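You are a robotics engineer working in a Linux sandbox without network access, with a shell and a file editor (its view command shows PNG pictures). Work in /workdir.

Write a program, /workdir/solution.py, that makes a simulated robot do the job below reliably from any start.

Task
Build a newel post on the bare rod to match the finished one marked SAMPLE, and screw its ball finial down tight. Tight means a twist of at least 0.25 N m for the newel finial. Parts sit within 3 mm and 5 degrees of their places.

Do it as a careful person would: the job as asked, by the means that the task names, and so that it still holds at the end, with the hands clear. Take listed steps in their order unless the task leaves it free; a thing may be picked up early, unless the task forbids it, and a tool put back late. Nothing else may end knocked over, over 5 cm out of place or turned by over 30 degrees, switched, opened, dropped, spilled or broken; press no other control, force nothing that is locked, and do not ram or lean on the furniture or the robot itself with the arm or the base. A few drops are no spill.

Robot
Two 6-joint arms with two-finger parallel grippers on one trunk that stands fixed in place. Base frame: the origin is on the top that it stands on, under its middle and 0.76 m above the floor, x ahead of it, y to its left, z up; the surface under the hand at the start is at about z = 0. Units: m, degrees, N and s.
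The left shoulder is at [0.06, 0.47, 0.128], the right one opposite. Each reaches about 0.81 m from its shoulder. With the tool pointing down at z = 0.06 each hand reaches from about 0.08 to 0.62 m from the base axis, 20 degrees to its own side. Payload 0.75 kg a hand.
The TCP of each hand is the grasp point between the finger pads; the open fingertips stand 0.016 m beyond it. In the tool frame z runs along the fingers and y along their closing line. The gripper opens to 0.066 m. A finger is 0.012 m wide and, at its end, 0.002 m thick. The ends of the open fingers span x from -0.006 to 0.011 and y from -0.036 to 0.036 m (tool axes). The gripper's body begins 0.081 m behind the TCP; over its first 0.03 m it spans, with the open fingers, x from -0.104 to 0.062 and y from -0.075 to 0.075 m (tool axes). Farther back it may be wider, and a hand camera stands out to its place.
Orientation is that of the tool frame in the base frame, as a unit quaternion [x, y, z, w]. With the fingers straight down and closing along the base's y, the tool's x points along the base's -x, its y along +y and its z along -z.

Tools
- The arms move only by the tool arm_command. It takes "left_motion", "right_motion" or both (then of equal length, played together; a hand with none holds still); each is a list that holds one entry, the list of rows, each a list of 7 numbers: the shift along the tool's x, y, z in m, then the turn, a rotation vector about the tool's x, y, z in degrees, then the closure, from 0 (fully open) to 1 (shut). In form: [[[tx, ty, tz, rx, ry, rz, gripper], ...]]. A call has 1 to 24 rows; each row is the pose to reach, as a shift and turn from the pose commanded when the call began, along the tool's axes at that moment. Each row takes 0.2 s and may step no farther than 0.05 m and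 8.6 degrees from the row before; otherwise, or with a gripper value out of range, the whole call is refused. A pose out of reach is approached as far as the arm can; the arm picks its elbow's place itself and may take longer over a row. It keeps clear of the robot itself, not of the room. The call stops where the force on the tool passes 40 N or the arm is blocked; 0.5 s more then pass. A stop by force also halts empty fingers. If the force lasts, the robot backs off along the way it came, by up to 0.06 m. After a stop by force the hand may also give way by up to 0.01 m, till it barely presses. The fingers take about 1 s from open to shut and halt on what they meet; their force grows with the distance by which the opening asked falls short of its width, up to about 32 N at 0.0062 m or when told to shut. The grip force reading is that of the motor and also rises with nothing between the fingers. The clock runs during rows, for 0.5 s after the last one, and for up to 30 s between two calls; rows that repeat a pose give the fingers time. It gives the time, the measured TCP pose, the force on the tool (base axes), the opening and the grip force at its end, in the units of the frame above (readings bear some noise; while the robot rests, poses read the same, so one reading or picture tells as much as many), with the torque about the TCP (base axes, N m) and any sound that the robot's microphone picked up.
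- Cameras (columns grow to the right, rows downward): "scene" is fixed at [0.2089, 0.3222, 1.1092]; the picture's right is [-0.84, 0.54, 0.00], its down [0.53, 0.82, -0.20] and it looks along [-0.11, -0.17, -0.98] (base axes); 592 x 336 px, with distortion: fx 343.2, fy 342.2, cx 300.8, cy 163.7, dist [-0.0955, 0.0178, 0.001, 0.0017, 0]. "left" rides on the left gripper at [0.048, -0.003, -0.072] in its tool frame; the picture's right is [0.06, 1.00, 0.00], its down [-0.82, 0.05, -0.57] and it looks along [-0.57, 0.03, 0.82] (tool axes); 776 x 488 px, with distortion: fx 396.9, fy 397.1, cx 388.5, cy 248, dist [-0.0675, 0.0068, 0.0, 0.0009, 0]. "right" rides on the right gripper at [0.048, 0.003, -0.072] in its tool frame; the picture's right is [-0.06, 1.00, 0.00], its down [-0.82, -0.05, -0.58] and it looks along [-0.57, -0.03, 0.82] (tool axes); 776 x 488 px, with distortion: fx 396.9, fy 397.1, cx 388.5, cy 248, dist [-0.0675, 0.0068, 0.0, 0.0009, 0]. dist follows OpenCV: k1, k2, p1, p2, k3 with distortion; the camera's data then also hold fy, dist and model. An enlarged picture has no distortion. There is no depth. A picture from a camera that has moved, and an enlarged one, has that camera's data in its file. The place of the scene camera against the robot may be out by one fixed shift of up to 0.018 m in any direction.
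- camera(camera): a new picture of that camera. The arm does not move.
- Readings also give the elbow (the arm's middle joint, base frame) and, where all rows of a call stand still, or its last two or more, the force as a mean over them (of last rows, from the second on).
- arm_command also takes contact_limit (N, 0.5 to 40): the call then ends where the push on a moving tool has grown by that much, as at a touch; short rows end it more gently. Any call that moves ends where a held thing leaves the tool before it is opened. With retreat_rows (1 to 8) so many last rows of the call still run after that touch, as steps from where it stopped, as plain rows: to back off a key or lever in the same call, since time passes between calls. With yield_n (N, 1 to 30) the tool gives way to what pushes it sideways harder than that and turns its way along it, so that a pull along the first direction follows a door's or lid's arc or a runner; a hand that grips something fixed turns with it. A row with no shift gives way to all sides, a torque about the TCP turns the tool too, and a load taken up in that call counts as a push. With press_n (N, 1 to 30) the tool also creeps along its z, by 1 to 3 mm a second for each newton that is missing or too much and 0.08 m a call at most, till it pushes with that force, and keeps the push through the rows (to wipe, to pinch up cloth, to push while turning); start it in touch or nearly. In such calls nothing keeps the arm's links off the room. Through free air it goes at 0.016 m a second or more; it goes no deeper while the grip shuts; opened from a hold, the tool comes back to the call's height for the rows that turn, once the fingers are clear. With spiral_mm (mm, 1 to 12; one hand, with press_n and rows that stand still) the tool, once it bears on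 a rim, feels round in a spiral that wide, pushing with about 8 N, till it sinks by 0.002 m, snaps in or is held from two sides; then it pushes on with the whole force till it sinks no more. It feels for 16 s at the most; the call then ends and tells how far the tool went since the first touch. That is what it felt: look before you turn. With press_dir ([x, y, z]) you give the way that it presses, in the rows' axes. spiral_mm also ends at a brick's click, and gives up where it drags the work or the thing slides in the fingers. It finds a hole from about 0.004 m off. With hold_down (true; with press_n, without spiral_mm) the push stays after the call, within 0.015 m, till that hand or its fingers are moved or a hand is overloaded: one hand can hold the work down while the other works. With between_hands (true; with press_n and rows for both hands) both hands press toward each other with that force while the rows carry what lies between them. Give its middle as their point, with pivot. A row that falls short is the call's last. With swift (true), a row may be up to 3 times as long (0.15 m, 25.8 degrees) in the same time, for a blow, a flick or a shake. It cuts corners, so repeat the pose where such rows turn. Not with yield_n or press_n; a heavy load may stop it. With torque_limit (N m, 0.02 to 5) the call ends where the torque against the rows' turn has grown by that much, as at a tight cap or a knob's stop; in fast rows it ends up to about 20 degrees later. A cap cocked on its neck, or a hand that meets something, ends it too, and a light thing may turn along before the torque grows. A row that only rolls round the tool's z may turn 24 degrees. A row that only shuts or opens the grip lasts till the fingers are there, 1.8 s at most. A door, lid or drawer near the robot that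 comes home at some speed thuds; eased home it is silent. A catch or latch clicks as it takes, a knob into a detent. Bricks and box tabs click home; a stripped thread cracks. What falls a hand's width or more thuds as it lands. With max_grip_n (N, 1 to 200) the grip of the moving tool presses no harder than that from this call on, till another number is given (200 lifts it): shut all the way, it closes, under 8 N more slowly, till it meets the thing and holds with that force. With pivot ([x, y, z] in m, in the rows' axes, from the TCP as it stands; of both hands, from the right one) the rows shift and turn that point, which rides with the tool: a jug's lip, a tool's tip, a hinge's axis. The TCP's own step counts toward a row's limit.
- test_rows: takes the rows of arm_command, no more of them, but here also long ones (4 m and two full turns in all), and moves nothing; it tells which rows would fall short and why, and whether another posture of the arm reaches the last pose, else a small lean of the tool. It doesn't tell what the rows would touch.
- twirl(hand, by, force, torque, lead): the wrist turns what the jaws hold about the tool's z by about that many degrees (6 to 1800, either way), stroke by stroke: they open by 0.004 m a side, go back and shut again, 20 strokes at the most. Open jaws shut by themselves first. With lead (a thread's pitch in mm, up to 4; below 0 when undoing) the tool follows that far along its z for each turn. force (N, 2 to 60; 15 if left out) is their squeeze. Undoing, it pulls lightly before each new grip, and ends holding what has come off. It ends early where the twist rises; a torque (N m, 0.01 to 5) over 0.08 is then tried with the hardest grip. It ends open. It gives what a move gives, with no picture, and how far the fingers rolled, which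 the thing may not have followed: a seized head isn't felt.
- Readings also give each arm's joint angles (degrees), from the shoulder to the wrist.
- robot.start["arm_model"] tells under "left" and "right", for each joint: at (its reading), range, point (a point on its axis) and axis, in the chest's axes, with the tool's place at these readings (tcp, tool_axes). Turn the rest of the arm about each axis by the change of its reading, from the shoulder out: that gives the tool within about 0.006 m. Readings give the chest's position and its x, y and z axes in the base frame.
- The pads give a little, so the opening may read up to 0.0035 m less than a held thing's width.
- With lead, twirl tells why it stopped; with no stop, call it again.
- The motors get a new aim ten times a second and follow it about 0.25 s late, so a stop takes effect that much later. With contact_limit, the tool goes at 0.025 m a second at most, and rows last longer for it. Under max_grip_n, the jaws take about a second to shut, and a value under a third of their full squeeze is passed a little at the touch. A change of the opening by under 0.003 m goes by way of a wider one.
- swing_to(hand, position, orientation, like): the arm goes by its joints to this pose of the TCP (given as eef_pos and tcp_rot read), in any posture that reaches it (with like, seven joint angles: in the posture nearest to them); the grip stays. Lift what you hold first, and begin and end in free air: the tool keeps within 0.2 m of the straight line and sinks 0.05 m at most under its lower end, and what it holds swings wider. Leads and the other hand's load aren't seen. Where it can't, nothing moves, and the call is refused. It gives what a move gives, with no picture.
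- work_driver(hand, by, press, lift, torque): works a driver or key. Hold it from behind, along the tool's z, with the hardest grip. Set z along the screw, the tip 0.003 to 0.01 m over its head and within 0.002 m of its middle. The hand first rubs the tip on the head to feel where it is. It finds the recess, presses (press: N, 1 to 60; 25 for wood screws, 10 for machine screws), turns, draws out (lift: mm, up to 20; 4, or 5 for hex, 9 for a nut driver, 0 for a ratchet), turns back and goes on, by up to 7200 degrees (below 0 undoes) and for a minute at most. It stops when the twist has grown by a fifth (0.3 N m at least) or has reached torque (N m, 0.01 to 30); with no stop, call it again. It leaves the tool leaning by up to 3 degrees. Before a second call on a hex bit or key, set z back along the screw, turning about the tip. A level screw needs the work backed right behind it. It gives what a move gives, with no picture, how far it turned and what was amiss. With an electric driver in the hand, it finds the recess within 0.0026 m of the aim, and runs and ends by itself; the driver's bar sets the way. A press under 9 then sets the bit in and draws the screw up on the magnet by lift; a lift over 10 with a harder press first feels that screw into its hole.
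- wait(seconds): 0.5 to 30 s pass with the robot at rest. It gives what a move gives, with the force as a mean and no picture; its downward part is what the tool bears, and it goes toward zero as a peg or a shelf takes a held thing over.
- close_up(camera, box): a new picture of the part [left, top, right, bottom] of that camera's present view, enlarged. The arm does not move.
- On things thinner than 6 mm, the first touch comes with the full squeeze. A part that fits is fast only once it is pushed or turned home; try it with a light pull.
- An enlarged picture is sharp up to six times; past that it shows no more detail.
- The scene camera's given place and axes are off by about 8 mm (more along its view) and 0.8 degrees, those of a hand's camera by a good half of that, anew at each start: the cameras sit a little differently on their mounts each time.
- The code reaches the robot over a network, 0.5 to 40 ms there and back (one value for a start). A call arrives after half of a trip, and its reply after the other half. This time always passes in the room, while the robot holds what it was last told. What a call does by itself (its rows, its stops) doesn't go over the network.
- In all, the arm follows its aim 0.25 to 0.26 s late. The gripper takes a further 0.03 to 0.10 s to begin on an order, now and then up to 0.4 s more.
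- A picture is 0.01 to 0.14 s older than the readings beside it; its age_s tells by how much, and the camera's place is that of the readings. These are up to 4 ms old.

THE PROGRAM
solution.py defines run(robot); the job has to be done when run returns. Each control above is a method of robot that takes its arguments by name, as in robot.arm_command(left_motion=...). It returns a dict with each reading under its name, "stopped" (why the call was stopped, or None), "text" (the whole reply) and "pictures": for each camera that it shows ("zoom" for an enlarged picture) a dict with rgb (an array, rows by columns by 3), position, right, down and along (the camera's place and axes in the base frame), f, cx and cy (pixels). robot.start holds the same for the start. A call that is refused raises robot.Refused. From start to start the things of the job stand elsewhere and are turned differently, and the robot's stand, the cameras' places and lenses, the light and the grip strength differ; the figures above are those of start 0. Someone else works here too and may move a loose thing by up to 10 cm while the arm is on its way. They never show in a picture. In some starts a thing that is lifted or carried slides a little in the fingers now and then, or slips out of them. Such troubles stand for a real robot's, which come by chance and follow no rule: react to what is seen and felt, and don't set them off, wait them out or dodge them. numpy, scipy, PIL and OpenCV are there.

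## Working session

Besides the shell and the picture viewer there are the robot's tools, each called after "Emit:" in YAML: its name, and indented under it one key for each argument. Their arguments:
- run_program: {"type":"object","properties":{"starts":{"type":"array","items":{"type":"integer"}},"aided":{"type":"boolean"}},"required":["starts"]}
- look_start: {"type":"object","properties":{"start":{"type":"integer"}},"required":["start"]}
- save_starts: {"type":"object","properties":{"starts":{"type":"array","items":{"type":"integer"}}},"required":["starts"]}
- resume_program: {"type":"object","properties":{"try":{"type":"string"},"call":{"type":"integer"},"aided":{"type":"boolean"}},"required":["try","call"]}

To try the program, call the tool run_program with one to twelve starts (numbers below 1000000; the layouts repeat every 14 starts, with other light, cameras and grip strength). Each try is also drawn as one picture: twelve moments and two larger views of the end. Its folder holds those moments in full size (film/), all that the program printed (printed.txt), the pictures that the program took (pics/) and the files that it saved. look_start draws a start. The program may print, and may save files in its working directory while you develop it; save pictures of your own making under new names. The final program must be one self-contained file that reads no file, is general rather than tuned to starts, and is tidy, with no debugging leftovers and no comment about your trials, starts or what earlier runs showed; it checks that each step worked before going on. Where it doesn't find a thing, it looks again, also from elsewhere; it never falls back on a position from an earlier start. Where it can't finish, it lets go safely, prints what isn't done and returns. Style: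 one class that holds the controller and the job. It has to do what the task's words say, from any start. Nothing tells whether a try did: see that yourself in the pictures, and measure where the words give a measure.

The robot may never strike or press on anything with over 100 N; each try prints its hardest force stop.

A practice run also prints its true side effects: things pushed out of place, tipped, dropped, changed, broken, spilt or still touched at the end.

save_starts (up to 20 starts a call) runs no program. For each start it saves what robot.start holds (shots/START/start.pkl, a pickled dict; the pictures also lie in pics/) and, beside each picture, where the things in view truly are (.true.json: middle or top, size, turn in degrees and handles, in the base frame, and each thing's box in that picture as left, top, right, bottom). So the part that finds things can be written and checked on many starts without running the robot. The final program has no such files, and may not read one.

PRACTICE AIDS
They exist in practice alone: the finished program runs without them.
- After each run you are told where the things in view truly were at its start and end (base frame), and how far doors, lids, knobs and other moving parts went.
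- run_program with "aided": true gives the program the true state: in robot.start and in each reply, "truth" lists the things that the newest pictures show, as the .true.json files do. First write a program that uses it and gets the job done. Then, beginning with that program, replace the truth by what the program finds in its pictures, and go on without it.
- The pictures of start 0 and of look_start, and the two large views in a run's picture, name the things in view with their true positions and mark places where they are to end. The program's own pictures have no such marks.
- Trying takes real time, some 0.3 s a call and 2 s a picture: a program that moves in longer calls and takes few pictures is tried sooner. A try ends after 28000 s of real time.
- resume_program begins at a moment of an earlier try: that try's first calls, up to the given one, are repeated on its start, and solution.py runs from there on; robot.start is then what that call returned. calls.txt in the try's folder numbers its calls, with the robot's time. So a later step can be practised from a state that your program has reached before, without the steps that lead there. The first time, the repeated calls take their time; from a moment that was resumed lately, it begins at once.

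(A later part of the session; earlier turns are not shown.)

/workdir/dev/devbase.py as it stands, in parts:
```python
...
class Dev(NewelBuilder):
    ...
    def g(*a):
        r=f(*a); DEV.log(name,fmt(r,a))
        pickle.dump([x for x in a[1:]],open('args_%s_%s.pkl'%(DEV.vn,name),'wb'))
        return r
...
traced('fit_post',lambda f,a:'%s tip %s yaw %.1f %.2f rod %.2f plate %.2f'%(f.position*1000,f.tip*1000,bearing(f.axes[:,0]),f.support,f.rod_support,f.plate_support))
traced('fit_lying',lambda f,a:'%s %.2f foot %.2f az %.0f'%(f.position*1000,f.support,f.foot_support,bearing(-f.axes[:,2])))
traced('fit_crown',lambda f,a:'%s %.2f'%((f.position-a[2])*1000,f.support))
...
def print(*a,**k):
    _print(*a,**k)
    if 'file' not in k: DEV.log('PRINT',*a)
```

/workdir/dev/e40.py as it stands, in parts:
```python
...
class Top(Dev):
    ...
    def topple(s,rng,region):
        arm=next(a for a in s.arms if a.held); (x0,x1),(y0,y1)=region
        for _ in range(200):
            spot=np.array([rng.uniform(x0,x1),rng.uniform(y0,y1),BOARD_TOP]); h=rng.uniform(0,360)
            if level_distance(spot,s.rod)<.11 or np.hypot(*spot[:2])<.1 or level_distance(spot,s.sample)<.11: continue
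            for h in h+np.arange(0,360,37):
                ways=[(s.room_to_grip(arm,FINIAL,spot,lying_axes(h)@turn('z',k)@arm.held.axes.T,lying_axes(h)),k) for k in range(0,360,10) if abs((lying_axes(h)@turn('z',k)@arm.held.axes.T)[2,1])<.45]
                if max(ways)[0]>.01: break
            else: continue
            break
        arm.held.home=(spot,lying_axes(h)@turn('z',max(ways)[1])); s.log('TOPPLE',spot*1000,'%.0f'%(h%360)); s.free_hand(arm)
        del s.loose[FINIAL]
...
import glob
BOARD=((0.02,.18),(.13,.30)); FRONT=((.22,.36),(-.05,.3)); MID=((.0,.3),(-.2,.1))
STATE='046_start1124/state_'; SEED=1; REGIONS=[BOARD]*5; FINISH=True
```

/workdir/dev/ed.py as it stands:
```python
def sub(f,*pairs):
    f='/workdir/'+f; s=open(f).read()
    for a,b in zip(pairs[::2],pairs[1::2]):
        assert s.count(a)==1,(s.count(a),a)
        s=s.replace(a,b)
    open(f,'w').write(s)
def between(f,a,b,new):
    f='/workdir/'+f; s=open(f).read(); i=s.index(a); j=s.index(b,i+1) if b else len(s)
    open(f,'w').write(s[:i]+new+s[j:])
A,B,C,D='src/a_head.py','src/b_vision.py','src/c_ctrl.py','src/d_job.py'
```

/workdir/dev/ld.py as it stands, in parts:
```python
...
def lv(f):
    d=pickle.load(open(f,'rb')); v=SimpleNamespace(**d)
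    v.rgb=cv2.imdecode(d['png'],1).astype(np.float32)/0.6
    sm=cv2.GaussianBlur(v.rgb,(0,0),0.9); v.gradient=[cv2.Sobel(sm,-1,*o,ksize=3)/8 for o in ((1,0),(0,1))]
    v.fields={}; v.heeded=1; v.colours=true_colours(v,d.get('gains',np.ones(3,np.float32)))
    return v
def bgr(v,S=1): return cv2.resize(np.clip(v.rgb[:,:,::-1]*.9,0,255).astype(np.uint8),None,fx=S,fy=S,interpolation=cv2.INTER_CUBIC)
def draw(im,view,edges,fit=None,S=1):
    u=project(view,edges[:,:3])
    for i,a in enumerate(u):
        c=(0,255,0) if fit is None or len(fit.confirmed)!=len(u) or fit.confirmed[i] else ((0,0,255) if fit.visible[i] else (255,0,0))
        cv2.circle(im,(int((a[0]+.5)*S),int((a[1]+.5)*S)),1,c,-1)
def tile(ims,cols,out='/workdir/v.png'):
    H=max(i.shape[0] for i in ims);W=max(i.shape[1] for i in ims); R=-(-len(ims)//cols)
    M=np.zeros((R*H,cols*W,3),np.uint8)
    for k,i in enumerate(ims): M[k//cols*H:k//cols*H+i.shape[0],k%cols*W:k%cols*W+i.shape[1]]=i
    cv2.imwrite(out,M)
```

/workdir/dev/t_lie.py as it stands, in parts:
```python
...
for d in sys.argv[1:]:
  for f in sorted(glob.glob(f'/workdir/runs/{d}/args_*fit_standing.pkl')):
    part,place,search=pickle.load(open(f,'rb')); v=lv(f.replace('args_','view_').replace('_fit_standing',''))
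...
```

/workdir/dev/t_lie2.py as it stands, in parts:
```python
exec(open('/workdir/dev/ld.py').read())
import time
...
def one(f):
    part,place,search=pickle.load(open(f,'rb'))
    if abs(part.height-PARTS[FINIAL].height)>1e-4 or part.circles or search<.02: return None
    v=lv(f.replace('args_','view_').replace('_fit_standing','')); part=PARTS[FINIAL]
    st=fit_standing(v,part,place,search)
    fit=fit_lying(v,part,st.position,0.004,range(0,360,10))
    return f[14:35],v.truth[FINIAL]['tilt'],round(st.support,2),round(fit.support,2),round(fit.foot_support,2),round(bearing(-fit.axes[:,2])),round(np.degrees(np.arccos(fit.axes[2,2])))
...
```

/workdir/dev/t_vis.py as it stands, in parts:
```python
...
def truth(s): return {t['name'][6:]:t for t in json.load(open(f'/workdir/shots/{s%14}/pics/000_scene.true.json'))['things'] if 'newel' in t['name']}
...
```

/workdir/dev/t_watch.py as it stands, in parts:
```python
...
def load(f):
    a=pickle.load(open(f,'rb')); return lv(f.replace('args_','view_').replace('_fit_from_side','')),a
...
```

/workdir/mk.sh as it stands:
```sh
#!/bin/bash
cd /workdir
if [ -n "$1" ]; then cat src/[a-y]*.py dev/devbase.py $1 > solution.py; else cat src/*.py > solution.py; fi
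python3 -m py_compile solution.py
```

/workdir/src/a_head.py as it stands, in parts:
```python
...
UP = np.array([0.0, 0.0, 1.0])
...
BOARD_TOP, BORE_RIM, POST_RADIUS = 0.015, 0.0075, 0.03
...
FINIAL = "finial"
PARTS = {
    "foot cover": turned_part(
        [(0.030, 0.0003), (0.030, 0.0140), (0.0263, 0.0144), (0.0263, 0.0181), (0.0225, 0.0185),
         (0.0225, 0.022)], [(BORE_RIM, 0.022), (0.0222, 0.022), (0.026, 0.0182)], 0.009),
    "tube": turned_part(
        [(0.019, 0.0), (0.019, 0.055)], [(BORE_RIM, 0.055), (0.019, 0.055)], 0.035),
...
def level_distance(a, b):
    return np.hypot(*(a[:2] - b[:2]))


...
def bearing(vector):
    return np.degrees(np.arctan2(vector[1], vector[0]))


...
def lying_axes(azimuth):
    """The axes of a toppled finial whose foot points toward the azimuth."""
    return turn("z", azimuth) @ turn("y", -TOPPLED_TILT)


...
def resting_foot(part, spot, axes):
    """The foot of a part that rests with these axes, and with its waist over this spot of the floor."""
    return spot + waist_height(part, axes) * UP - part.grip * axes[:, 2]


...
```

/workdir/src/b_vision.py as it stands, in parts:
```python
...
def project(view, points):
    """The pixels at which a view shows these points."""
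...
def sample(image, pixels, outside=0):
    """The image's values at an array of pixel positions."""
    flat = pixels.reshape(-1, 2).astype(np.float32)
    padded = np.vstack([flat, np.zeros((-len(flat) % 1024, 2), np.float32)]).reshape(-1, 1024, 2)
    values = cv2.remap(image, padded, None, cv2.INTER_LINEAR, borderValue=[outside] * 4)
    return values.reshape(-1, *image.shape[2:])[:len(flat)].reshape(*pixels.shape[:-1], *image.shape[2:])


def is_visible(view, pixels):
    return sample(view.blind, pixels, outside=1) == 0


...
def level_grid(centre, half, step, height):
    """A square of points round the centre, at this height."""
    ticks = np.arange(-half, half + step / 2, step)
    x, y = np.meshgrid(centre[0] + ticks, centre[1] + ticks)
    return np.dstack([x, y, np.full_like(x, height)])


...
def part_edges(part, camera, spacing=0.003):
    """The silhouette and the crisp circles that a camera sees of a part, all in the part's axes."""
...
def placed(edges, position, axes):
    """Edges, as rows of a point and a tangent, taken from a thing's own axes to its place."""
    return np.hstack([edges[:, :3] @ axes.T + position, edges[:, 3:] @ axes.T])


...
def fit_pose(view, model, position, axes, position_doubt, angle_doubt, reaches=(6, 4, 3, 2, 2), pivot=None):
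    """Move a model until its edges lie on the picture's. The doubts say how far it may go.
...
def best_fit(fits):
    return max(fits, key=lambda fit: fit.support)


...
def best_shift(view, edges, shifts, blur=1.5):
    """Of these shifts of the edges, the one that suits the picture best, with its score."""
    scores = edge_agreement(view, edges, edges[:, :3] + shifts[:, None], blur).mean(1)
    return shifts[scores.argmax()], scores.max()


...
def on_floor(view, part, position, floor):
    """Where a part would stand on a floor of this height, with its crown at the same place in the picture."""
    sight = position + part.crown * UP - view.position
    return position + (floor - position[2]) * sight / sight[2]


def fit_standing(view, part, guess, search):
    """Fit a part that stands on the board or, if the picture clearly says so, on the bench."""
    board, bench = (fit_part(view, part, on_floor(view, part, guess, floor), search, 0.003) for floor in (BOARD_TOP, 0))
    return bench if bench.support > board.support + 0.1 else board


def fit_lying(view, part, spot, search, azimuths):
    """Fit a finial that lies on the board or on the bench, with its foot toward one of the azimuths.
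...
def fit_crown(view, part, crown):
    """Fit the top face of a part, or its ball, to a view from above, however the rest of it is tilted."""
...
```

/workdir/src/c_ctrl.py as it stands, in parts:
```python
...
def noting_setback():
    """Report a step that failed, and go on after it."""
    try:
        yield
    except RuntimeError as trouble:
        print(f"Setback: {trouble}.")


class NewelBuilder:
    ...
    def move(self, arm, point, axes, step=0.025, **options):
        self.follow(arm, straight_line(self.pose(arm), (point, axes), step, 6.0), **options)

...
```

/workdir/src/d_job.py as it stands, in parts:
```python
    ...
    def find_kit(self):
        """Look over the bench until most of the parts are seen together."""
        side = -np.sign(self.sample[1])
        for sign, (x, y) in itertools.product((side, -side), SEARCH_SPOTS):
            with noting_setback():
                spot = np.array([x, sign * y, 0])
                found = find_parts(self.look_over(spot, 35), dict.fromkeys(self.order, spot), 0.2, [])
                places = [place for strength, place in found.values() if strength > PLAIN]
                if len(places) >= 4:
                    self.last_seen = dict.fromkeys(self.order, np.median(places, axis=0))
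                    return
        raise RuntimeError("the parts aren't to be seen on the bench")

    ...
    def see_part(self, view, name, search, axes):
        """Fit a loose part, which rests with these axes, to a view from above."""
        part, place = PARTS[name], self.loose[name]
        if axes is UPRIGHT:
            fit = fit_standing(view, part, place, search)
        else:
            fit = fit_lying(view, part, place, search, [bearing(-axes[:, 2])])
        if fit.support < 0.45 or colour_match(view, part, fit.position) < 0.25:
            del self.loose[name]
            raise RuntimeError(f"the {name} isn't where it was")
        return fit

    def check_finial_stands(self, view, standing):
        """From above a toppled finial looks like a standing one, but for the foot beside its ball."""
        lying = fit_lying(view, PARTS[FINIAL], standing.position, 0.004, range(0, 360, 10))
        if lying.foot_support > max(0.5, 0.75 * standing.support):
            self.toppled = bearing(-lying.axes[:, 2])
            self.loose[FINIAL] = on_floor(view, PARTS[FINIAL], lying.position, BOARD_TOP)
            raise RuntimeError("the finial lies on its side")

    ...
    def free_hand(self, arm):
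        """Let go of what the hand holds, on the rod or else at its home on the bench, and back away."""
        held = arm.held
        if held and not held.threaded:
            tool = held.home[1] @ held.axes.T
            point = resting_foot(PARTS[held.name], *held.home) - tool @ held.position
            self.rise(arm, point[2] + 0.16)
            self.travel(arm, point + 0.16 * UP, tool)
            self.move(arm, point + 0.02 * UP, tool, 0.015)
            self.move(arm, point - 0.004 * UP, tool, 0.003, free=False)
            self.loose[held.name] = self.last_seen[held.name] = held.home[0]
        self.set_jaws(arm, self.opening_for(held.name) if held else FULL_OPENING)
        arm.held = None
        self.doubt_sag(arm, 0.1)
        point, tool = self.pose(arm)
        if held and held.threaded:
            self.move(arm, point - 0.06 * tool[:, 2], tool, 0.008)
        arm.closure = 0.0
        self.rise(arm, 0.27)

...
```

```bash
cd /workdir && grep -v "fit_post\|LOOSE\|survey\|park\|set_jaws\|approach l\|approach r" runs/047_start1124/dev.log | cut -c1-150 | head -150
```

```text
313 ===== finial real 0
315 PLAN finial rod az -136 grip -105 44 room 36.5
316 pick>approach>travel l t 456.4 p [183.5 150.2 218.2] az -105 lean 44.3 F [9.1, -7.4, 4.2] Mz -0.22 w 65.9 0.1  
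318 fit_standing [179.2 137.8  14.7] 0.90 col 1.0
318 fit_lying [178.9 130.6   0.7] 0.56 foot 0.39 az -37
320 fit_standing [178.6 137.3  14.5] 0.87 col 1.0
322 fit_standing [178.  136.9  14.4] 0.82 col 1.0
324 fit_standing [177.7 136.7  14. ] 0.82 col 1.0
325 pick>approach>settle l t 466.4 p [181.2 144.   54.5] az -105 lean 44.1 F [6.7, -7.4, -5.5] Mz 0.26 w 65.9 0.0  
326 pick>approach>settle l t 467.1 p [180.3 144.1  55.6] az -105 lean 44.2 F [8.3, -8.4, -4.9] Mz 0.11 w 65.9 0.0  
329 pick>rise l t 471.1 p [176.4 145.7 193.6] az -105 lean 44.4 F [1.4, -1.7, -9.5] Mz 0.24 w 45.1 33.0  
330 TRUTH ('finial', [0.169, 0.137, 0.182], 0, -83.0)
330 TOPPLE [101.9 291.6  15. ] 52
331 topple>free_hand>rise l t 471.9 p [176.6 145.8 207.9] az -105 lean 44.2 F [1.0, -0.3, -9.2] Mz 0.21 w 45.1 32.9  
332 topple>free_hand>travel l t 475.6 p [ 96.7 287.8 206.3] az -129 lean -32.3 F [1.7, 9.8, -6.8] Mz -0.11 w 45.1 32.9  
333 topple>free_hand l t 478.1 p [102.4 288.4  68.5] az -129 lean -32.5 F [-1.0, -1.8, 5.6] Mz 0.12 w 45.1 33.0  
334 topple>free_hand l t 480.5 p [102.1 288.9  48.3] az -130 lean -32.0 F [0.4, -1.2, 22.0] Mz 0.09 w 45.1 33.2  
336 topple>free_hand>rise l t 485.8 p [100.5 292.8 270.4] az -130 lean -31.5 F [0.7, -2.3, -7.5] Mz -0.09 w 63.7 0.1  
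337 TRUTH ('finial', [0.103, 0.302, 0.037], 76, -69.0)
337 ===== finial real 48
341 PLAN finial rod az -136 grip -145 44 room 14.3
342 pick>approach>travel l t 496.0 p [117.  303.5 219.9] az -145 lean 44.0 F [7.9, -3.8, 3.6] Mz -0.23 w 63.7 0.0  
344 fit_standing [104.9 300.    0.5] 0.60 col 1.0
344 fit_lying [105.5 299.9  -1.3] 0.66 foot 0.69 az 52
344 PRINT Setback: the finial lies on its side.
346 free_hand>rise l t 501.2 p [113.5 304.7 269.4] az -145 lean 44.6 F [1.0, -0.5, -7.1] Mz 0.21 w 63.7 0.1  
348 RIGHTING foot 52 left grip 52 44 stand [161.  222.8  15. ] upright down 0 -32 jaw tilt -0 0.3s
349 right_finial>pick>approach>travel l t 514.3 p [102.6 296.1 200.9] az 52 lean 44.6 F [-1.9, -10.7, 1.9] Mz 0.16 w 63.7 0.0  
351 fit_lying [101.8 293.   13.3] 0.78 foot 0.72 az 50
353 fit_lying [101.2 292.9  13.9] 0.78 foot 0.73 az 51
355 fit_lying [101.1 293.2  13.8] 0.85 foot 0.88 az 50
357 fit_lying [100.8 293.3  13.5] 0.82 foot 0.83 az 50
358 right_finial>pick>approach>settle l t 523.3 p [ 96.4 286.1  42.3] az 52 lean 43.6 F [-0.2, -10.8, -4.5] Mz 0.03 w 63.7 0.1  
360 right_finial>pick>rise l t 527.2 p [ 95.9 286.7 194.8] az 51 lean 43.5 F [0.2, 0.1, -8.4] Mz -0.08 w 45.6 32.4  
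361 right_finial>free_hand>rise l t 528.1 p [ 95.5 287.2 220.6] az 51 lean 43.6 F [1.2, -0.9, -9.2] Mz -0.1 w 45.6 33.1  
362 right_finial>free_hand>travel l t 532.7 p [166.5 220.9 221.2] az 0 lean -31.4 F [-7.4, 8.4, -4.3] Mz -0.11 w 45.8 32.5  
363 right_finial>free_hand l t 535.2 p [166.3 224.   80.4] az 1 lean -32.1 F [1.0, -1.7, 4.4] Mz -0.15 w 45.6 33.2  
364 right_finial>free_hand l t 537.5 p [165.  222.1  59.6] az 0 lean -32.4 F [2.8, 1.2, 15.2] Mz -0.2 w 45.6 32.6  
366 right_finial>free_hand>rise l t 541.8 p [161.2 221.2 271.7] az 0 lean -32.1 F [-0.3, 0.4, -7.5] Mz 0.12 w 63.6 0.0  
369 PLAN finial rod az -136 grip -115 44 room 23.5
370 pick>approach>travel l t 553.6 p [166.5 231.7 213. ] az -115 lean 43.9 F [-0.4, -0.3, 6.1] Mz -0.25 w 63.6 0.1  
372 fit_standing [163.5 224.3  13.3] 0.69 col 1.0
372 fit_lying [163.4 220.5  -1.2] 0.45 foot 0.26 az -20
374 fit_standing [163.  223.9  13.5] 0.72 col 1.0
376 fit_standing [162.5 223.6  13.4] 0.80 col 1.0
378 fit_standing [162.3 223.   13.6] 0.84 col 1.0
379 pick>approach>settle l t 563.7 p [165.7 230.2  54. ] az -115 lean 43.9 F [-0.8, -1.3, 5.8] Mz 0.06 w 63.6 0.0  
382 pick>rise l t 567.9 p [165.8 230.9 196.5] az -115 lean 44.2 F [2.4, -0.7, -9.2] Mz 0.25 w 46.0 32.9  
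383 TRUTH ('finial', [0.157, 0.222, 0.188], 1, -157.0)
383 TOPPLE [171.8 183.   15. ] 152
384 topple>free_hand>rise l t 568.6 p [164.7 230.7 207.9] az -115 lean 44.2 F [1.4, -0.7, -9.4] Mz 0.24 w 46.0 33.2  
385 topple>free_hand>travel l t 574.0 p [166.7 201.3 206.8] az 64 lean -16.2 F [-6.6, 9.0, -6.7] Mz 0.14 w 46.0 33.5  
386 topple>free_hand>travel l t 577.1 p [173.1 179.8 201.5] az -26 lean -32.8 F [-7.4, 11.8, -6.7] Mz 0.12 w 46.0 32.7  
387 topple>free_hand l t 579.4 p [172.4 182.3  66. ] az -26 lean -32.4 F [0.7, -2.7, 3.7] Mz -0.09 w 46.0 32.7  
388 topple>free_hand l t 581.6 p [173.5 182.3  46.3] az -26 lean -32.3 F [4.9, -7.0, 19.0] Mz -0.11 w 46.0 32.7  
390 topple>free_hand>rise l t 586.9 p [175.2 182.9 251.1] az -26 lean -32.7 F [0.8, 0.0, -6.9] Mz 0.08 w 66.2 0.0  
391 TRUTH ('finial', [0.163, 0.188, 0.037], 76, -100.0)
391 ===== finial real 165
398 PLAN finial rod az -136 grip -100 44 room 20.1
399 pick>approach>travel l t 605.3 p [178.8 202.  217.3] az -100 lean 43.9 F [7.1, -5.1, 4.2] Mz -0.24 w 63.0 0.0  
401 fit_standing [172.7 187.5   2. ] 0.71 col 1.0
401 fit_lying [172.8 187.5  14.1] 0.67 foot 0.56 az 153
401 PRINT Setback: the finial lies on its side.
403 free_hand>rise l t 610.9 p [181.  202.1 269.3] az -100 lean 43.8 F [0.6, -3.0, -6.9] Mz 0.16 w 66.2 0.1  
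405 RIGHTING foot 153 left grip 153 35 stand [161.  222.8  15. ] upright down 0 -41 jaw tilt -0 0.4s
406 right_finial>pick>approach>travel l t 620.9 p [179.  183.7 201.7] az 152 lean 35.2 F [1.1, -0.3, 5.1] Mz -0.11 w 62.9 0.0  
408 fit_lying [173.2 183.6   4.8] 0.48 foot 0.64 az 150
410 fit_lying [173.9 184.4  12.3] 0.81 foot 0.74 az 153
412 fit_lying [173.7 184.4  12.3] 0.82 foot 0.71 az 153
414 fit_lying [173.4 184.4  12.1] 0.78 foot 0.70 az 153
415 right_finial>pick>approach>settle l t 629.4 p [180.6 182.1  40.9] az 153 lean 34.9 F [3.2, -1.2, 6.3] Mz -0.09 w 62.9 0.2  
417 right_finial>pick>rise l t 633.2 p [178.7 182.  190.9] az 152 lean 35.2 F [0.9, 0.5, -8.8] Mz 0.06 w 46.4 32.2  
418 right_finial>free_hand>rise l t 634.1 p [177.7 182.1 218.7] az 152 lean 35.2 F [0.3, -0.4, -9.3] Mz 0.07 w 46.4 32.8  
419 right_finial>free_hand>travel l t 639.5 p [166.4 219.2 219.6] az 9 lean -39.5 F [9.3, -10.1, 2.9] Mz -0.19 w 46.4 32.3  
420 right_finial>free_hand>travel l t 640.5 p [163.9 221.3 220.2] az 0 lean -40.6 F [9.1, -10.0, 1.8] Mz -0.21 w 46.4 32.5  
421 right_finial>free_hand l t 643.0 p [167.4 222.5  78.8] az 0 lean -40.6 F [1.4, -2.3, 5.0] Mz -0.15 w 46.4 32.5  
422 right_finial>free_hand l t 645.4 p [164.5 220.8  57.2] az 0 lean -40.9 F [2.6, 0.0, 12.9] Mz -0.18 w 46.4 33.7  
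424 right_finial>free_hand>rise l t 650.4 p [163.3 219.7 271.5] az 0 lean -40.8 F [0.1, -0.8, -7.2] Mz 0.15 w 66.2 0.1  
427 PLAN finial rod az -136 grip -120 44 room 35.5
428 pick>approach>travel l t 662.2 p [166.  230.3 213.9] az -120 lean 43.8 F [-0.1, -0.6, 5.8] Mz -0.25 w 63.0 0.0  
430 fit_standing [164.  223.8  13.8] 0.69 col 1.0
430 fit_lying [164.2 219.8  -3.4] 0.51 foot 0.30 az -16
432 fit_standing [163.1 223.1  13.4] 0.65 col 1.0
434 fit_standing [162.6 222.5  13.3] 0.75 col 1.0
436 fit_standing [162.4 222.3  13.1] 0.76 col 1.0
437 pick>approach>settle l t 672.2 p [166.9 229.3  53.1] az -120 lean 43.9 F [2.6, 0.2, 5.6] Mz -0.26 w 63.0 0.0  
440 pick>rise l t 676.5 p [166.  229.7 193.4] az -120 lean 43.8 F [0.9, -2.6, -9.2] Mz 0.18 w 45.6 33.1  
441 TRUTH ('finial', [0.156, 0.221, 0.185], 0, 141.0)
441 TOPPLE [152.4 199.6  15. ] 198
442 topple>free_hand>rise l t 677.3 p [165.1 230.8 206.9] az -120 lean 43.9 F [1.1, -1.9, -9.5] Mz 0.27 w 45.6 32.9  
443 topple>free_hand>travel l t 682.6 p [156.  206.  206.6] az 63 lean -28.9 F [-5.4, 5.4, -5.2] Mz 0.21 w 45.6 32.4  
444 topple>free_hand>travel l t 684.8 p [153.9 197.4 204.2] az 18 lean -31.9 F [-7.2, 8.5, -6.5] Mz 0.17 w 45.6 32.6  
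445 topple>free_hand l t 687.3 p [154.6 201.2  67.2] az 18 lean -32.0 F [1.1, -0.8, 4.9] Mz -0.2 w 45.6 32.6  
446 topple>free_hand l t 689.4 p [155.2 200.8  46.8] az 19 lean -31.9 F [2.2, 3.2, 16.3] Mz -0.2 w 45.6 32.9  
448 MOVED finial [0.146, 0.193, 0.037] -> [0.14, 0.208, 0.037] tilt 76 yaw -74.0
448 topple>free_hand>rise l t 694.0 p [155.3 200.3 272.5] az 18 lean -32.4 F [0.4, -1.1, -7.3] Mz 0.16 w 63.9 0.1  
449 TRUTH ('finial', [0.14, 0.208, 0.037], 76, -74.0)
449 ===== finial real 292
456 PLAN finial rod az -136 grip -115 44 room 18.8
457 pick>approach>travel l t 711.6 p [158.3 228.9 211.1] az -115 lean 44.0 F [0.9, 2.2, 6.7] Mz -0.21 w 63.9 0.0  
459 fit_standing [149.9 213.5   2.9] 0.81 col 1.0
459 fit_lying [149.9 213.4  12.6] 0.78 foot 0.76 az -154
459 PRINT Setback: the finial lies on its side.
461 free_hand>rise l t 717.2 p [156.2 228.9 271. ] az -115 lean 43.9 F [0.6, -2.3, -7.8] Mz 0.17 w 63.9 0.2  
463 RIGHTING foot -154 left grip -154 44 stand [161.  222.8  15. ] upright down 0 -32 jaw tilt 0 0.7s
464 right_finial>pick>approach>travel l t 727.7 p [159.1 217.3 200.4] az -154 lean 43.6 F [9.0, -6.1, 2.3] Mz -0.24 w 63.9 0.0  
466 fit_lying [150.9 212.4  12.5] 0.85 foot 0.78 az -154
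468 fit_lying [150.1 211.8  12.5] 0.82 foot 0.81 az -154
470 fit_lying [149.5 211.8  12.7] 0.84 foot 0.88 az -154
472 fit_lying [149.6 211.6  12.8] 0.77 foot 0.93 az -154
473 right_finial>pick>approach>settle l t 736.5 p [157.8 215.   40.7] az -154 lean 43.9 F [2.7, -0.7, 5.9] Mz -0.19 w 63.9 0.0  
475 right_finial>pick>rise l t 740.4 p [158.4 214.5 192.2] az -154 lean 43.5 F [0.9, -1.3, -9.3] Mz 0.22 w 45.8 33.2  
476 right_finial>free_hand>rise l t 741.3 p [157.2 214.  220. ] az -154 lean 43.3 F [0.9, -1.0, -9.0] Mz 0.18 w 45.8 32.7  
477 right_finial>free_hand>travel l t 746.7 p [160.2 221.3 218.1] az 36 lean -30.2 F [-6.1, 6.8, -7.2] Mz 0.18 w 45.8 32.6  
478 right_finial>free_hand>travel l t 748.4 p [161.9 223.  218.4] az 0 lean -32.0 F [-7.7, 8.3, -7.3] Mz 0.17 w 45.8 33.3  
479 right_finial>free_hand l t 750.9 p [161.  223.7  78.8] az 0 lean -32.5 F [0.3, -1.9, 4.9] Mz -0.14 w 45.8 32.9  
480 right_finial>free_hand l t 753.0 p [161.4 223.7  59.2] az 0 lean -32.3 F [3.7, -0.3, 17.8] Mz -0.24 w 45.8 33.1  
482 right_finial>free_hand>rise l t 757.3 p [159.6 223.4 270.4] az 0 lean -31.8 F [-0.4, -1.4, -6.3] Mz 0.09 w 63.7 0.1  
485 PLAN finial rod az -136 grip -130 44 room 36.5
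486 pick>approach>travel l t 769.2 p [167.9 228.9 216.3] az -130 lean 44.3 F [-1.0, -1.1, 3.5] Mz 0.22 w 63.7 0.1  
488 fit_standing [161.8 226.2  14.3] 0.68 col 1.0
488 fit_lying [163.2 224.2   8.8] 0.50 foot 0.38 az -25
490 fit_standing [160.8 225.6  13.3] 0.78 col 1.0
492 fit_standing [160.4 225.3  13. ] 0.73 col 1.0
494 fit_standing [160.3 224.9  13.2] 0.71 col 1.0
495 pick>approach>settle l t 779.4 p [167.1 230.7  53.8] az -130 lean 43.9 F [8.9, -6.1, -5.6] Mz -0.07 w 63.7 0.0  
496 pick>approach>settle l t 780.1 p [165.2 231.2  54.2] az -130 lean 44.1 F [-1.5, -0.4, 3.4] Mz 0.11 w 63.7 0.1  
499 pick>rise l t 784.1 p [163.  229.4 194. ] az -130 lean 44.0 F [1.1, -0.5, -9.1] Mz 0.23 w 45.7 32.8  
500 TRUTH ('finial', [0.152, 0.222, 0.185], 0, 55.0)
500 TOPPLE [ 24.4 258.1  15. ] 194
501 topple>free_hand>rise l t 785.0 p [162.6 228.7 207.6] az -130 lean 43.8 F [1.2, -0.3, -9.3] Mz 0.24 w 45.7 32.8  
502 topple>free_hand>travel l t 790.3 p [ 35.9 252.1 203.6] az 34 lean -29.2 F [-3.8, 8.3, -7.3] Mz 0.21 w 45.7 33.1  
503 topple>free_hand>travel l t 791.3 p [ 28.  257.1 204.1] az 19 lean -32.1 F [-3.2, 7.1, -7.2] Mz 0.21 w 45.7 32.6  
504 topple>free_hand l t 793.8 p [ 29.2 259.   65.3] az 19 lean -32.2 F [-0.2, -1.3, 4.8] Mz -0.2 w 45.7 33.3  
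505 topple>free_hand l t 795.9 p [ 28.5 255.6  47.4] az 19 lean -32.4 F [8.6, 2.6, 25.7] Mz -0.37 w 45.9 33.1  
507 topple>free_hand>rise l t 800.5 p [ 26.8 254.3 272.3] az 20 lean -32.2 F [0.6, -1.3, -7.3] Mz 0.22 w 63.6 0.1  
508 TRUTH ('finial', [0.015, 0.257, 0.037], 76, -105.0)
508 ===== finial real 437
515 PLAN finial rod az -136 grip -165 44 room 20.0
516 pick>approach>travel l t 817.6 p [ 40.1 273.  213. ] az -165 lean 44.1 F [1.1, 0.0, 6.8] Mz -0.18 w 63.6 0.1  
518 fit_standing [ 27.  260.    4.2] 0.79 col 1.0
518 fit_lying [ 26.5 256.4  -3.7] 0.57 foot 0.38 az -170
520 fit_standing [ 26.  259.9   4. ] 0.74 col 1.0
522 fit_standing [ 25.7 259.7   3.7] 0.74 col 1.0
524 fit_standing [ 25.5 259.6   3.5] 0.73 col 1.0
526 fit_standing [ 25.  259.4   2.7] 0.78 col 1.0
527 pick>approach>settle l t 829.4 p [ 34.7 261.8  42.5] az -165 lean 43.9 F [2.5, -0.7, 5.8] Mz -0.25 w 63.6 0.0  
528 pick>approach>settle l t 830.1 p [ 33.6 262.   42.9] az -165 lean 43.7 F [7.9, -7.7, -6.1] Mz -0.18 w 63.6 0.1  
531 pick>rise l t 834.0 p [ 30.4 263.5 181.6] az -165 lean 43.5 F [1.0, -0.8, -8.2] Mz 0.23 w 45.3 32.2  
532 TRUTH ('finial', [0.01, 0.259, 0.176], 75, -106.0)
```

```bash
cd /workdir && cat > dev/t_lie3.py <<'E'
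exec(open('/workdir/dev/ld.py').read())
ims=[]
for d in sys.argv[1:]:
  for f in sorted(glob.glob(f'/workdir/runs/{d}/args_*fit_standing.pkl')):
    part,place,search=pickle.load(open(f,'rb'))
    if part.circles or search<.02: continue
    v=lv(f.replace('args_','view_').replace('_fit_standing','')); part=PARTS[FINIAL]
    st=fit_standing(v,part,place,search); fit=fit_lying(v,part,st.position,0.004,range(0,360,10))
    print(f.split('/')[-1][5:8],v.truth[FINIAL]['tilt'],'st %.2f ly %.2f foot %.2f az %.0f'%(st.support,fit.support,fit.foot_support,bearing(-fit.axes[:,2])))
    c=project(v,fit.position+.02*UP).astype(int).clip(95,[680,392]); S=2
    for show in (0,1):
        im=bgr(v,S)
        if show: draw(im,v,placed(fit.edges,resting_foot(part,fit.position,fit.axes),fit.axes),fit,S)
        ims.append(im[S*(c[1]-95):S*(c[1]+95),S*(c[0]-95):S*(c[0]+95)])
tile(ims[:16],4)
E
python3 dev/t_lie3.py 047_start1124
```

```text
318 0 st 0.90 ly 0.59 foot 0.41 az 54
344 76 st 0.58 ly 0.65 foot 0.68 az 52
372 0 st 0.67 ly 0.48 foot 0.33 az -21
401 76 st 0.73 ly 0.68 foot 0.56 az 153
430 0 st 0.69 ly 0.45 foot 0.28 az -18
459 76 st 0.83 ly 0.78 foot 0.79 az -154
488 0 st 0.66 ly 0.50 foot 0.36 az -25
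518 76 st 0.79 ly 0.54 foot 0.40 az -163
```

View /workdir/v.png

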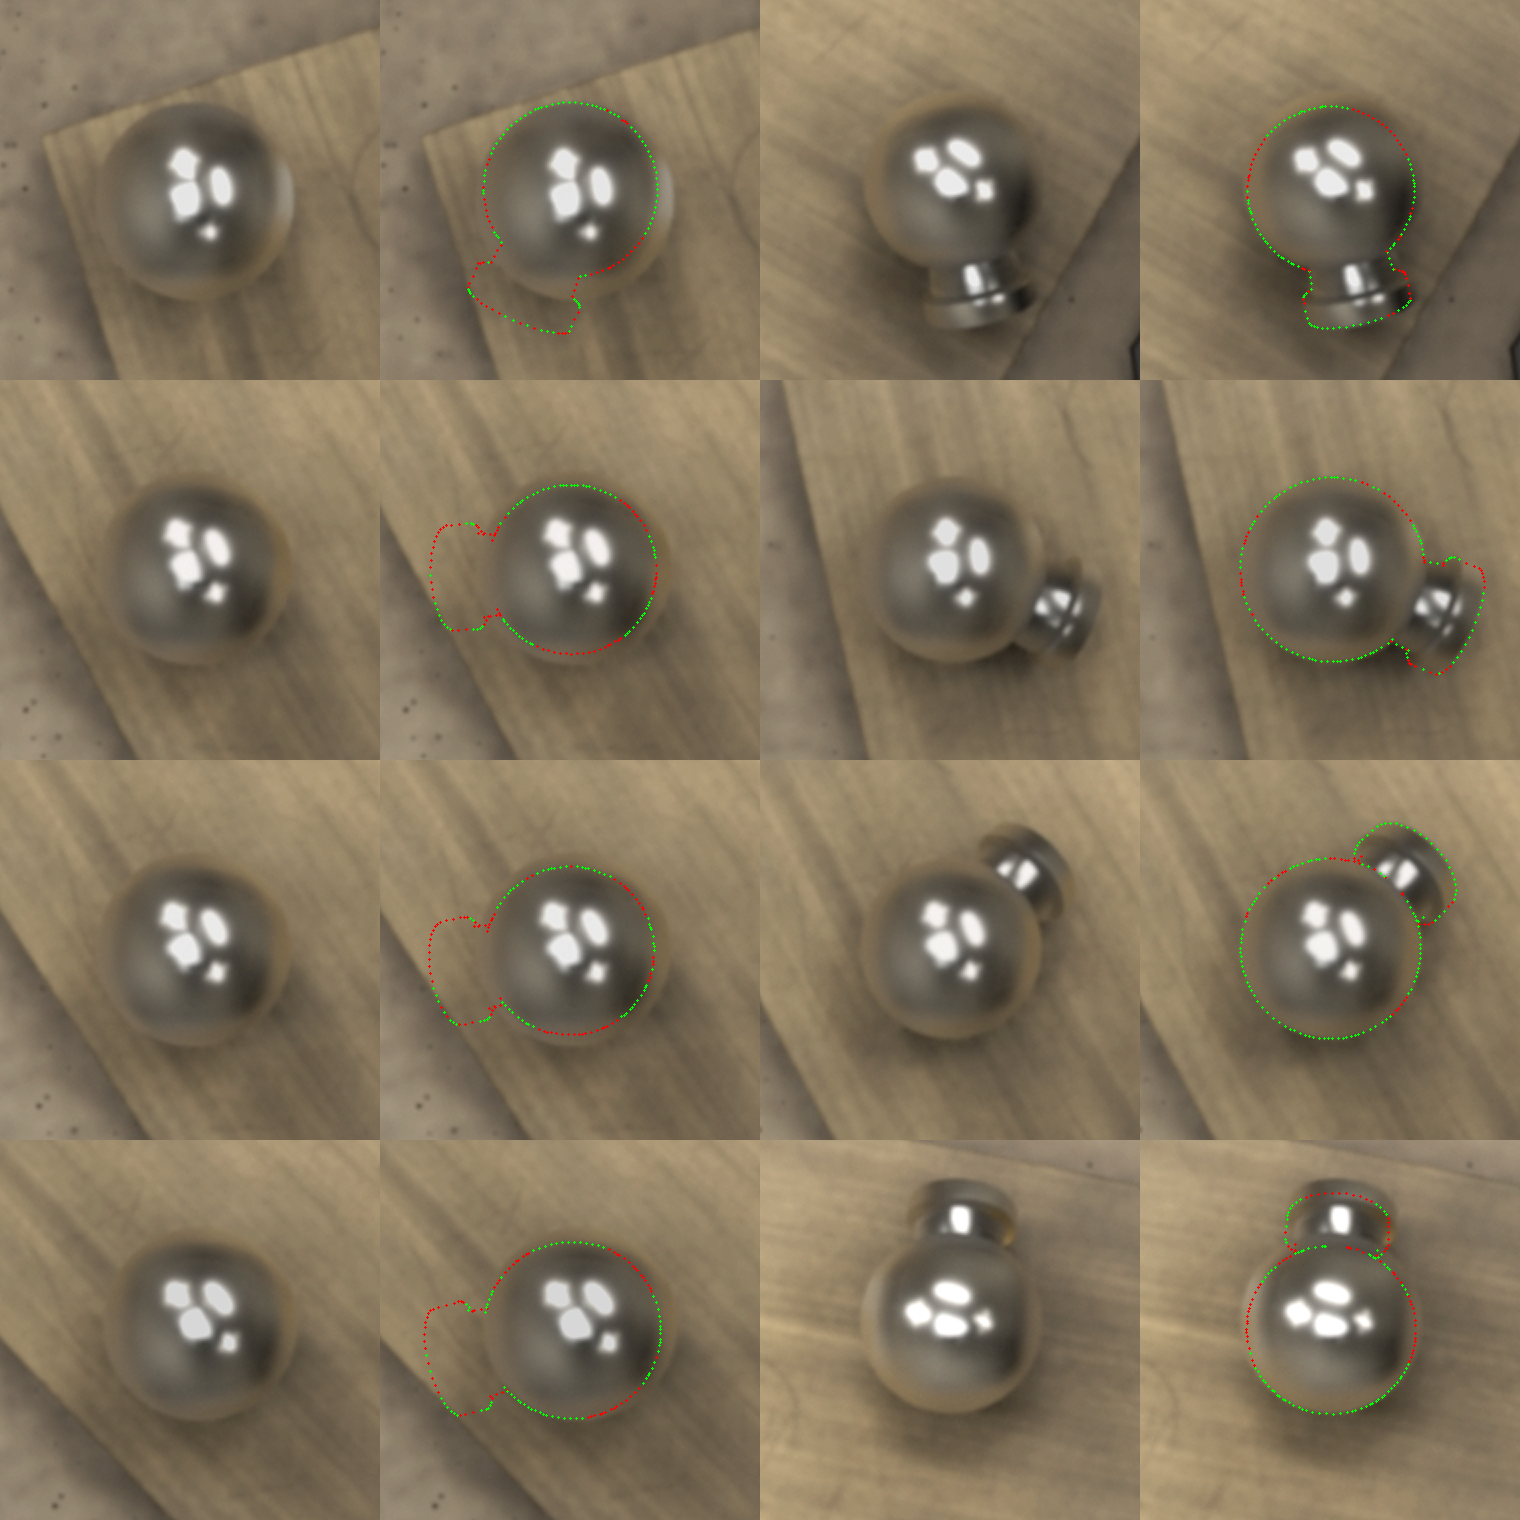

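```bash
cd /workdir && python3 - <<'E'
exec(open('/workdir/dev/ed.py').read())
between(B,"def fit_lying(","def fit_crown(",'''def fit_lying(view, spot, search, azimuths):
    """Fit a finial that lies on the board or on the bench, with its foot toward one of the azimuths.

    The result's `position` is the spot under its ball, and its `support` counts the foot as much as the ball.
    """
    part, pixel = PARTS[FINIAL], np.linalg.norm(spot - view.position) / view.focal[0]
    shifts = level_grid([0, 0], search, 2 * pixel, 0).reshape(-1, 3)

    def guess(floor, axes):
        foot = resting_foot(part, on_floor(view, part, spot, floor), axes)
        edges = placed(part_edges(part, (view.position - foot) @ axes), foot, axes)
        shift, score = best_shift(view, edges, shifts, 2.0)
        return score, foot + shift, axes

    def refined(foot, axes):
        fit = fit_pose(view, lambda camera: part_edges(part, camera, 0.002), foot, axes, 0.003, (3, 3, 5),
                       (6, 4, 3, 2), part.grip * UP)
        at_foot = fit.edges[:, 2] < 0.014
        fit.support = np.mean([fit.confirmed[end].sum() / max(fit.visible[end].sum(), 0.6 * end.sum(), 1)
                               for end in (at_foot, ~at_foot)])
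        fit.position = fit.position - resting_foot(part, np.zeros(3), fit.axes)
        return fit

    return best_fit(refined(*start[1:]) for floor in (BOARD_TOP, 0) for start in
                    sorted((guess(floor, lying_axes(azimuth)) for azimuth in azimuths), key=lambda g: -g[0])[:3])


''')
E
cat > dev/t_lie2.py <<'E'
exec(open('/workdir/dev/ld.py').read())
import time
from multiprocessing import Pool
def neck(v,spot):
    part=PARTS[FINIAL]; out=[]
    ball=spot+part.grip*UP
    for az in range(0,360,5):
        ax=lying_axes(az); up=ax[:,0]*np.sign(ax[2,0])
        pts=np.array([ball-d*ax[:,2]+.0122*(np.cos(a)*up+np.sin(a)*ax[:,1]) for d in np.linspace(.026,.033,5) for a in np.radians(np.linspace(-40,40,9))])
        u=project(v,pts); c=project(v,ball); r=part.radius/np.linalg.norm(ball-v.position)*v.focal[0]
        ok=(np.linalg.norm(u-c,axis=1)>r*1.0)&is_visible(v,u)
        l=sample(v.rgb,u).mean(1)[ok]
        out.append((l.max(),l.max()-l.min()) if ok.sum()>3 else (np.nan,np.nan))
    out=np.array(out); m=np.nanmedian(out[:,0]); i=np.nanargmax(out[:,1])
    return round(float(out[i,0]/m),2),round(float(out[i,1]/m),2),int(i*5)
def one(f):
    part,place,search=pickle.load(open(f,'rb'))
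    if abs(part.height-PARTS[FINIAL].height)>1e-4 or part.circles or search<.02: return None
    v=lv(f.replace('args_','view_').replace('_fit_standing','')); part=PARTS[FINIAL]
    st=fit_standing(v,part,place,search)
    fit=fit_lying(v,st.position,0.004,range(0,360,10))
    return f[14:36],v.truth[FINIAL]['tilt'],round(float(st.support),2),round(float(fit.support),2),round(bearing(-fit.axes[:,2]))%360,round(fit.position[2]*1000),neck(v,st.position)
fs=[f for r in sys.argv[1:] for f in sorted(glob.glob(f'/workdir/runs/{r}*/args_*fit_standing.pkl'))]
R=[r for r in Pool(2).map(one,fs,8) if r]
for r in R:
    if r[1]>30: print(r)
N=[r for r in R if r[1]<=30]; print(len(N))
for key in (lambda r:-r[3],lambda r:r[2]-r[3],lambda r:-r[6][1]): print(); [print(r) for r in sorted(N,key=key)[:4]]
E
time OMP_NUM_THREADS=1 python3 dev/t_lie2.py 03 046 047
```

```text
('046_start1060/args_361', 76, 0.71, 0.73, 141, 14, (1.67, 1.32, 130))
('046_start1060/args_384', 76, 0.78, 0.75, 149, 15, (1.73, 1.34, 125))
('046_start1060/args_402', 76, 0.83, 0.77, 140, 14, (1.82, 1.39, 125))
('046_start1060/args_421', 76, 0.75, 0.77, 145, 14, (1.83, 1.4, 130))
('046_start1060/args_481', 84, 0.62, 0.75, 70, 1, (1.9, 1.7, 75))
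('046_start1117/args_343', 76, 0.85, 0.84, 165, 14, (1.29, 0.87, 155))
('047_start1124/args_344', 76, 0.58, 0.69, 51, 13, (1.81, 1.61, 55))
('047_start1124/args_401', 76, 0.73, 0.66, 152, 14, (1.74, 1.34, 165))
('047_start1124/args_459', 76, 0.83, 0.78, 206, 13, (2.0, 1.56, 190))
('047_start1124/args_518', 76, 0.79, 0.83, 195, 14, (2.07, 1.62, 195))
73

('046_start1076/args_317', 0, 0.96, 0.62, 350, 7, (1.11, 0.43, 230))
('034_start309/args_365_', 0, 0.85, 0.61, 222, -5, (1.14, 0.48, 245))
('034_start219/args_368_', 0, 0.94, 0.6, 346, 4, (1.18, 0.5, 320))
('030_start101/args_370_', 0, 1.0, 0.59, 349, 8, (1.17, 0.42, 295))

('047_start1124/args_430', 0, 0.69, 0.55, 349, 0, (1.02, 0.38, 350))
('047_start1124/args_488', 0, 0.66, 0.46, 335, 9, (1.02, 0.33, 140))
('030_start105/args_335_', 0, 0.77, 0.54, 328, 6, (1.13, 0.54, 305))
('032_start209/args_318_', 0, 0.79, 0.56, 217, 6, (1.14, 0.56, 320))

('031_start201/args_394_', 0, 0.94, 0.54, 327, 6, (1.22, 0.65, 245))
('036_start238/args_344_', 0, 0.92, 0.55, 340, 9, (1.07, 0.64, 335))
('035_start224/args_320_', 0, 0.94, 0.49, 17, 8, (1.04, 0.63, 325))
('036_start235/args_322_', 0, 0.88, 0.54, 112, 6, (1.12, 0.61, 320))
real	1m4.622s
user	1m57.362s
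sys	0m3.451s
```

```bash
cd /workdir && python3 - <<'E'
exec(open('/workdir/dev/ed.py').read())
sub(D,'fit_lying(view, part, place, search, [bearing(-axes[:, 2])])','fit_lying(view, place, search, [bearing(-axes[:, 2])])',
'''        lying = fit_lying(view, PARTS[FINIAL], standing.position, 0.004, range(0, 360, 10))
        if lying.foot_support > max(0.5, 0.75 * standing.support):
            self.toppled = bearing(-lying.axes[:, 2])
            self.loose[FINIAL] = on_floor(view, PARTS[FINIAL], lying.position, BOARD_TOP)
''','''        lying = fit_lying(view, standing.position, 0.004, range(0, 360, 10))
        if lying.support > 0.38 + standing.support / 3:
            self.toppled = bearing(-lying.axes[:, 2])
            self.loose[FINIAL] = on_floor(view, PARTS[FINIAL], lying.position, BOARD_TOP)
''','''            self.move(arm, point - 0.004 * UP, tool, 0.003, free=False)
''','''            with noting_setback():
                self.move(arm, point, tool, 0.002, free=False, contact_limit=20)
''')
sub('dev/devbase.py',"""'%s %.2f foot %.2f az %.0f'%(f.position*1000,f.support,f.foot_support,bearing""","""'%s %.2f az %.0f'%(f.position*1000,f.support,bearing""")
sub('dev/e40.py',"SEED=1; REGIONS=[BOARD]*5; FINISH=True","SEED=2; REGIONS=[BOARD,MID,BOARD,FRONT,BOARD,MID,BOARD]; FINISH=True",
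"""BOARD_TOP]); h=""","""BOARD_TOP if region is BOARD else 0]); h=""",
"if level_distance(spot,s.rod)<.11 or","if (region is not BOARD and level_distance(spot,np.array([.085,.21]))<.17) or level_distance(spot,s.rod)<.12 or",
"MID=((.0,.3),(-.2,.1))","MID=((.0,.3),(-.15,.1))")
E
./mk.sh dev/e40.py; awk 'length>120' src/*.py
```

```text
(no output)
```

Emit:
resume_program:
  try: "046_start1124"
  call: 313
  aided: true

```text
start 1124: the program ran to its end; ended at 723 s after 159 calls; force stops 0; side effects: none; picture: runs/048_start1124/film.png
truly, at the start (base frame, m): newel foot plate middle [0.132, -0.032, 0.118], turned -88.0 degrees; newel foot cover middle [0.095, 0.136, 0.026], turned -83.0 degrees; newel tube middle [0.143, 0.303, 0.043], turned -83.0 degrees; newel collar middle [0.014, 0.286, 0.023], turned -83.0 degrees; newel urn middle [0.154, 0.219, 0.045], turned -83.0 degrees; newel bead middle [0.07, 0.228, 0.038], turned -83.0 degrees; newel neck ring middle [0.015, 0.166, 0.023], turned -83.0 degrees; newel finial middle [0.175, 0.136, 0.045], turned -83.0 degrees; gear wheel middle [0.512, -0.521, 0.04], turned -90.0 degrees; cement flake middle [0.394, -0.38, 0.002], turned 29.0 degrees; cement flake middle [0.458, -0.39, 0.002], turned 71.0 degrees; cement flake middle [0.448, -0.354, 0.002], turned 48.0 degrees; cement flake middle [0.482, -0.376, 0.002], turned -57.0 degrees; stained base cover middle [0.394, 0.487, 0.014], turned -32.0 degrees; glass clip middle [0.381, 0.454, 0.01], turned -35.0 degrees; end cap middle [0.444, 0.441, 0.009], turned 0.0 degrees
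truly, at the end (base frame, m): newel foot plate middle [0.132, -0.032, 0.118], turned -88.0 degrees; newel foot cover middle [0.133, -0.032, 0.021], turned 133.0 degrees; newel tube middle [0.132, -0.032, 0.06], turned -89.0 degrees; newel collar middle [0.132, -0.032, 0.095], turned 117.0 degrees; newel urn middle [0.133, -0.032, 0.133], turned -104.0 degrees; newel bead middle [0.132, -0.032, 0.186], turned -79.0 degrees; newel neck ring middle [0.132, -0.032, 0.217], turned -89.0 degrees; newel finial middle [0.146, 0.308, 0.045], turned -76.0 degrees; stained base cover middle [0.394, 0.487, 0.014], turned -32.0 degrees; end cap middle [0.444, 0.441, 0.009], turned 0.0 degrees; glass clip middle [0.382, 0.454, 0.01], turned -34.0 degrees; gate clamp middle [0.374, 0.335, 0.026], turned -6.0 degrees; stepped ring middle [0.341, 0.478, 0.008], turned 0.0 degrees; ball middle [0.429, 0.556, 0.017], turned 0.0 degrees; ball finial middle [0.317, 0.55, 0.034], turned 151.0 degrees; dark flat bar middle [0.403, 0.334, 0.003], turned -90.0 degrees
Setback: the finial lies on its side.
Setback: the finial isn't where it was.
Setback: the left arm was stopped: stopped in row 6 (left hand): the force on the tool changed by as much as was asked; the commanded pose now lies on the row's line, as far along as the tool got.
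Setback: the jaws closed to 0 mm on the finial.
Setback: the jaws closed to 0 mm on the finial.
Setback: the hand met something on its way down to the finial.
Setback: the left arm was stopped: stopped in row 5 (left hand): the force on the tool changed by as much as was asked; the commanded pose now lies on the row's line, as far along as the tool got.
Setback: the jaws closed to 0 mm on the finial.
CRASH RuntimeError("the finial couldn't be put on the rod")
real 334
```

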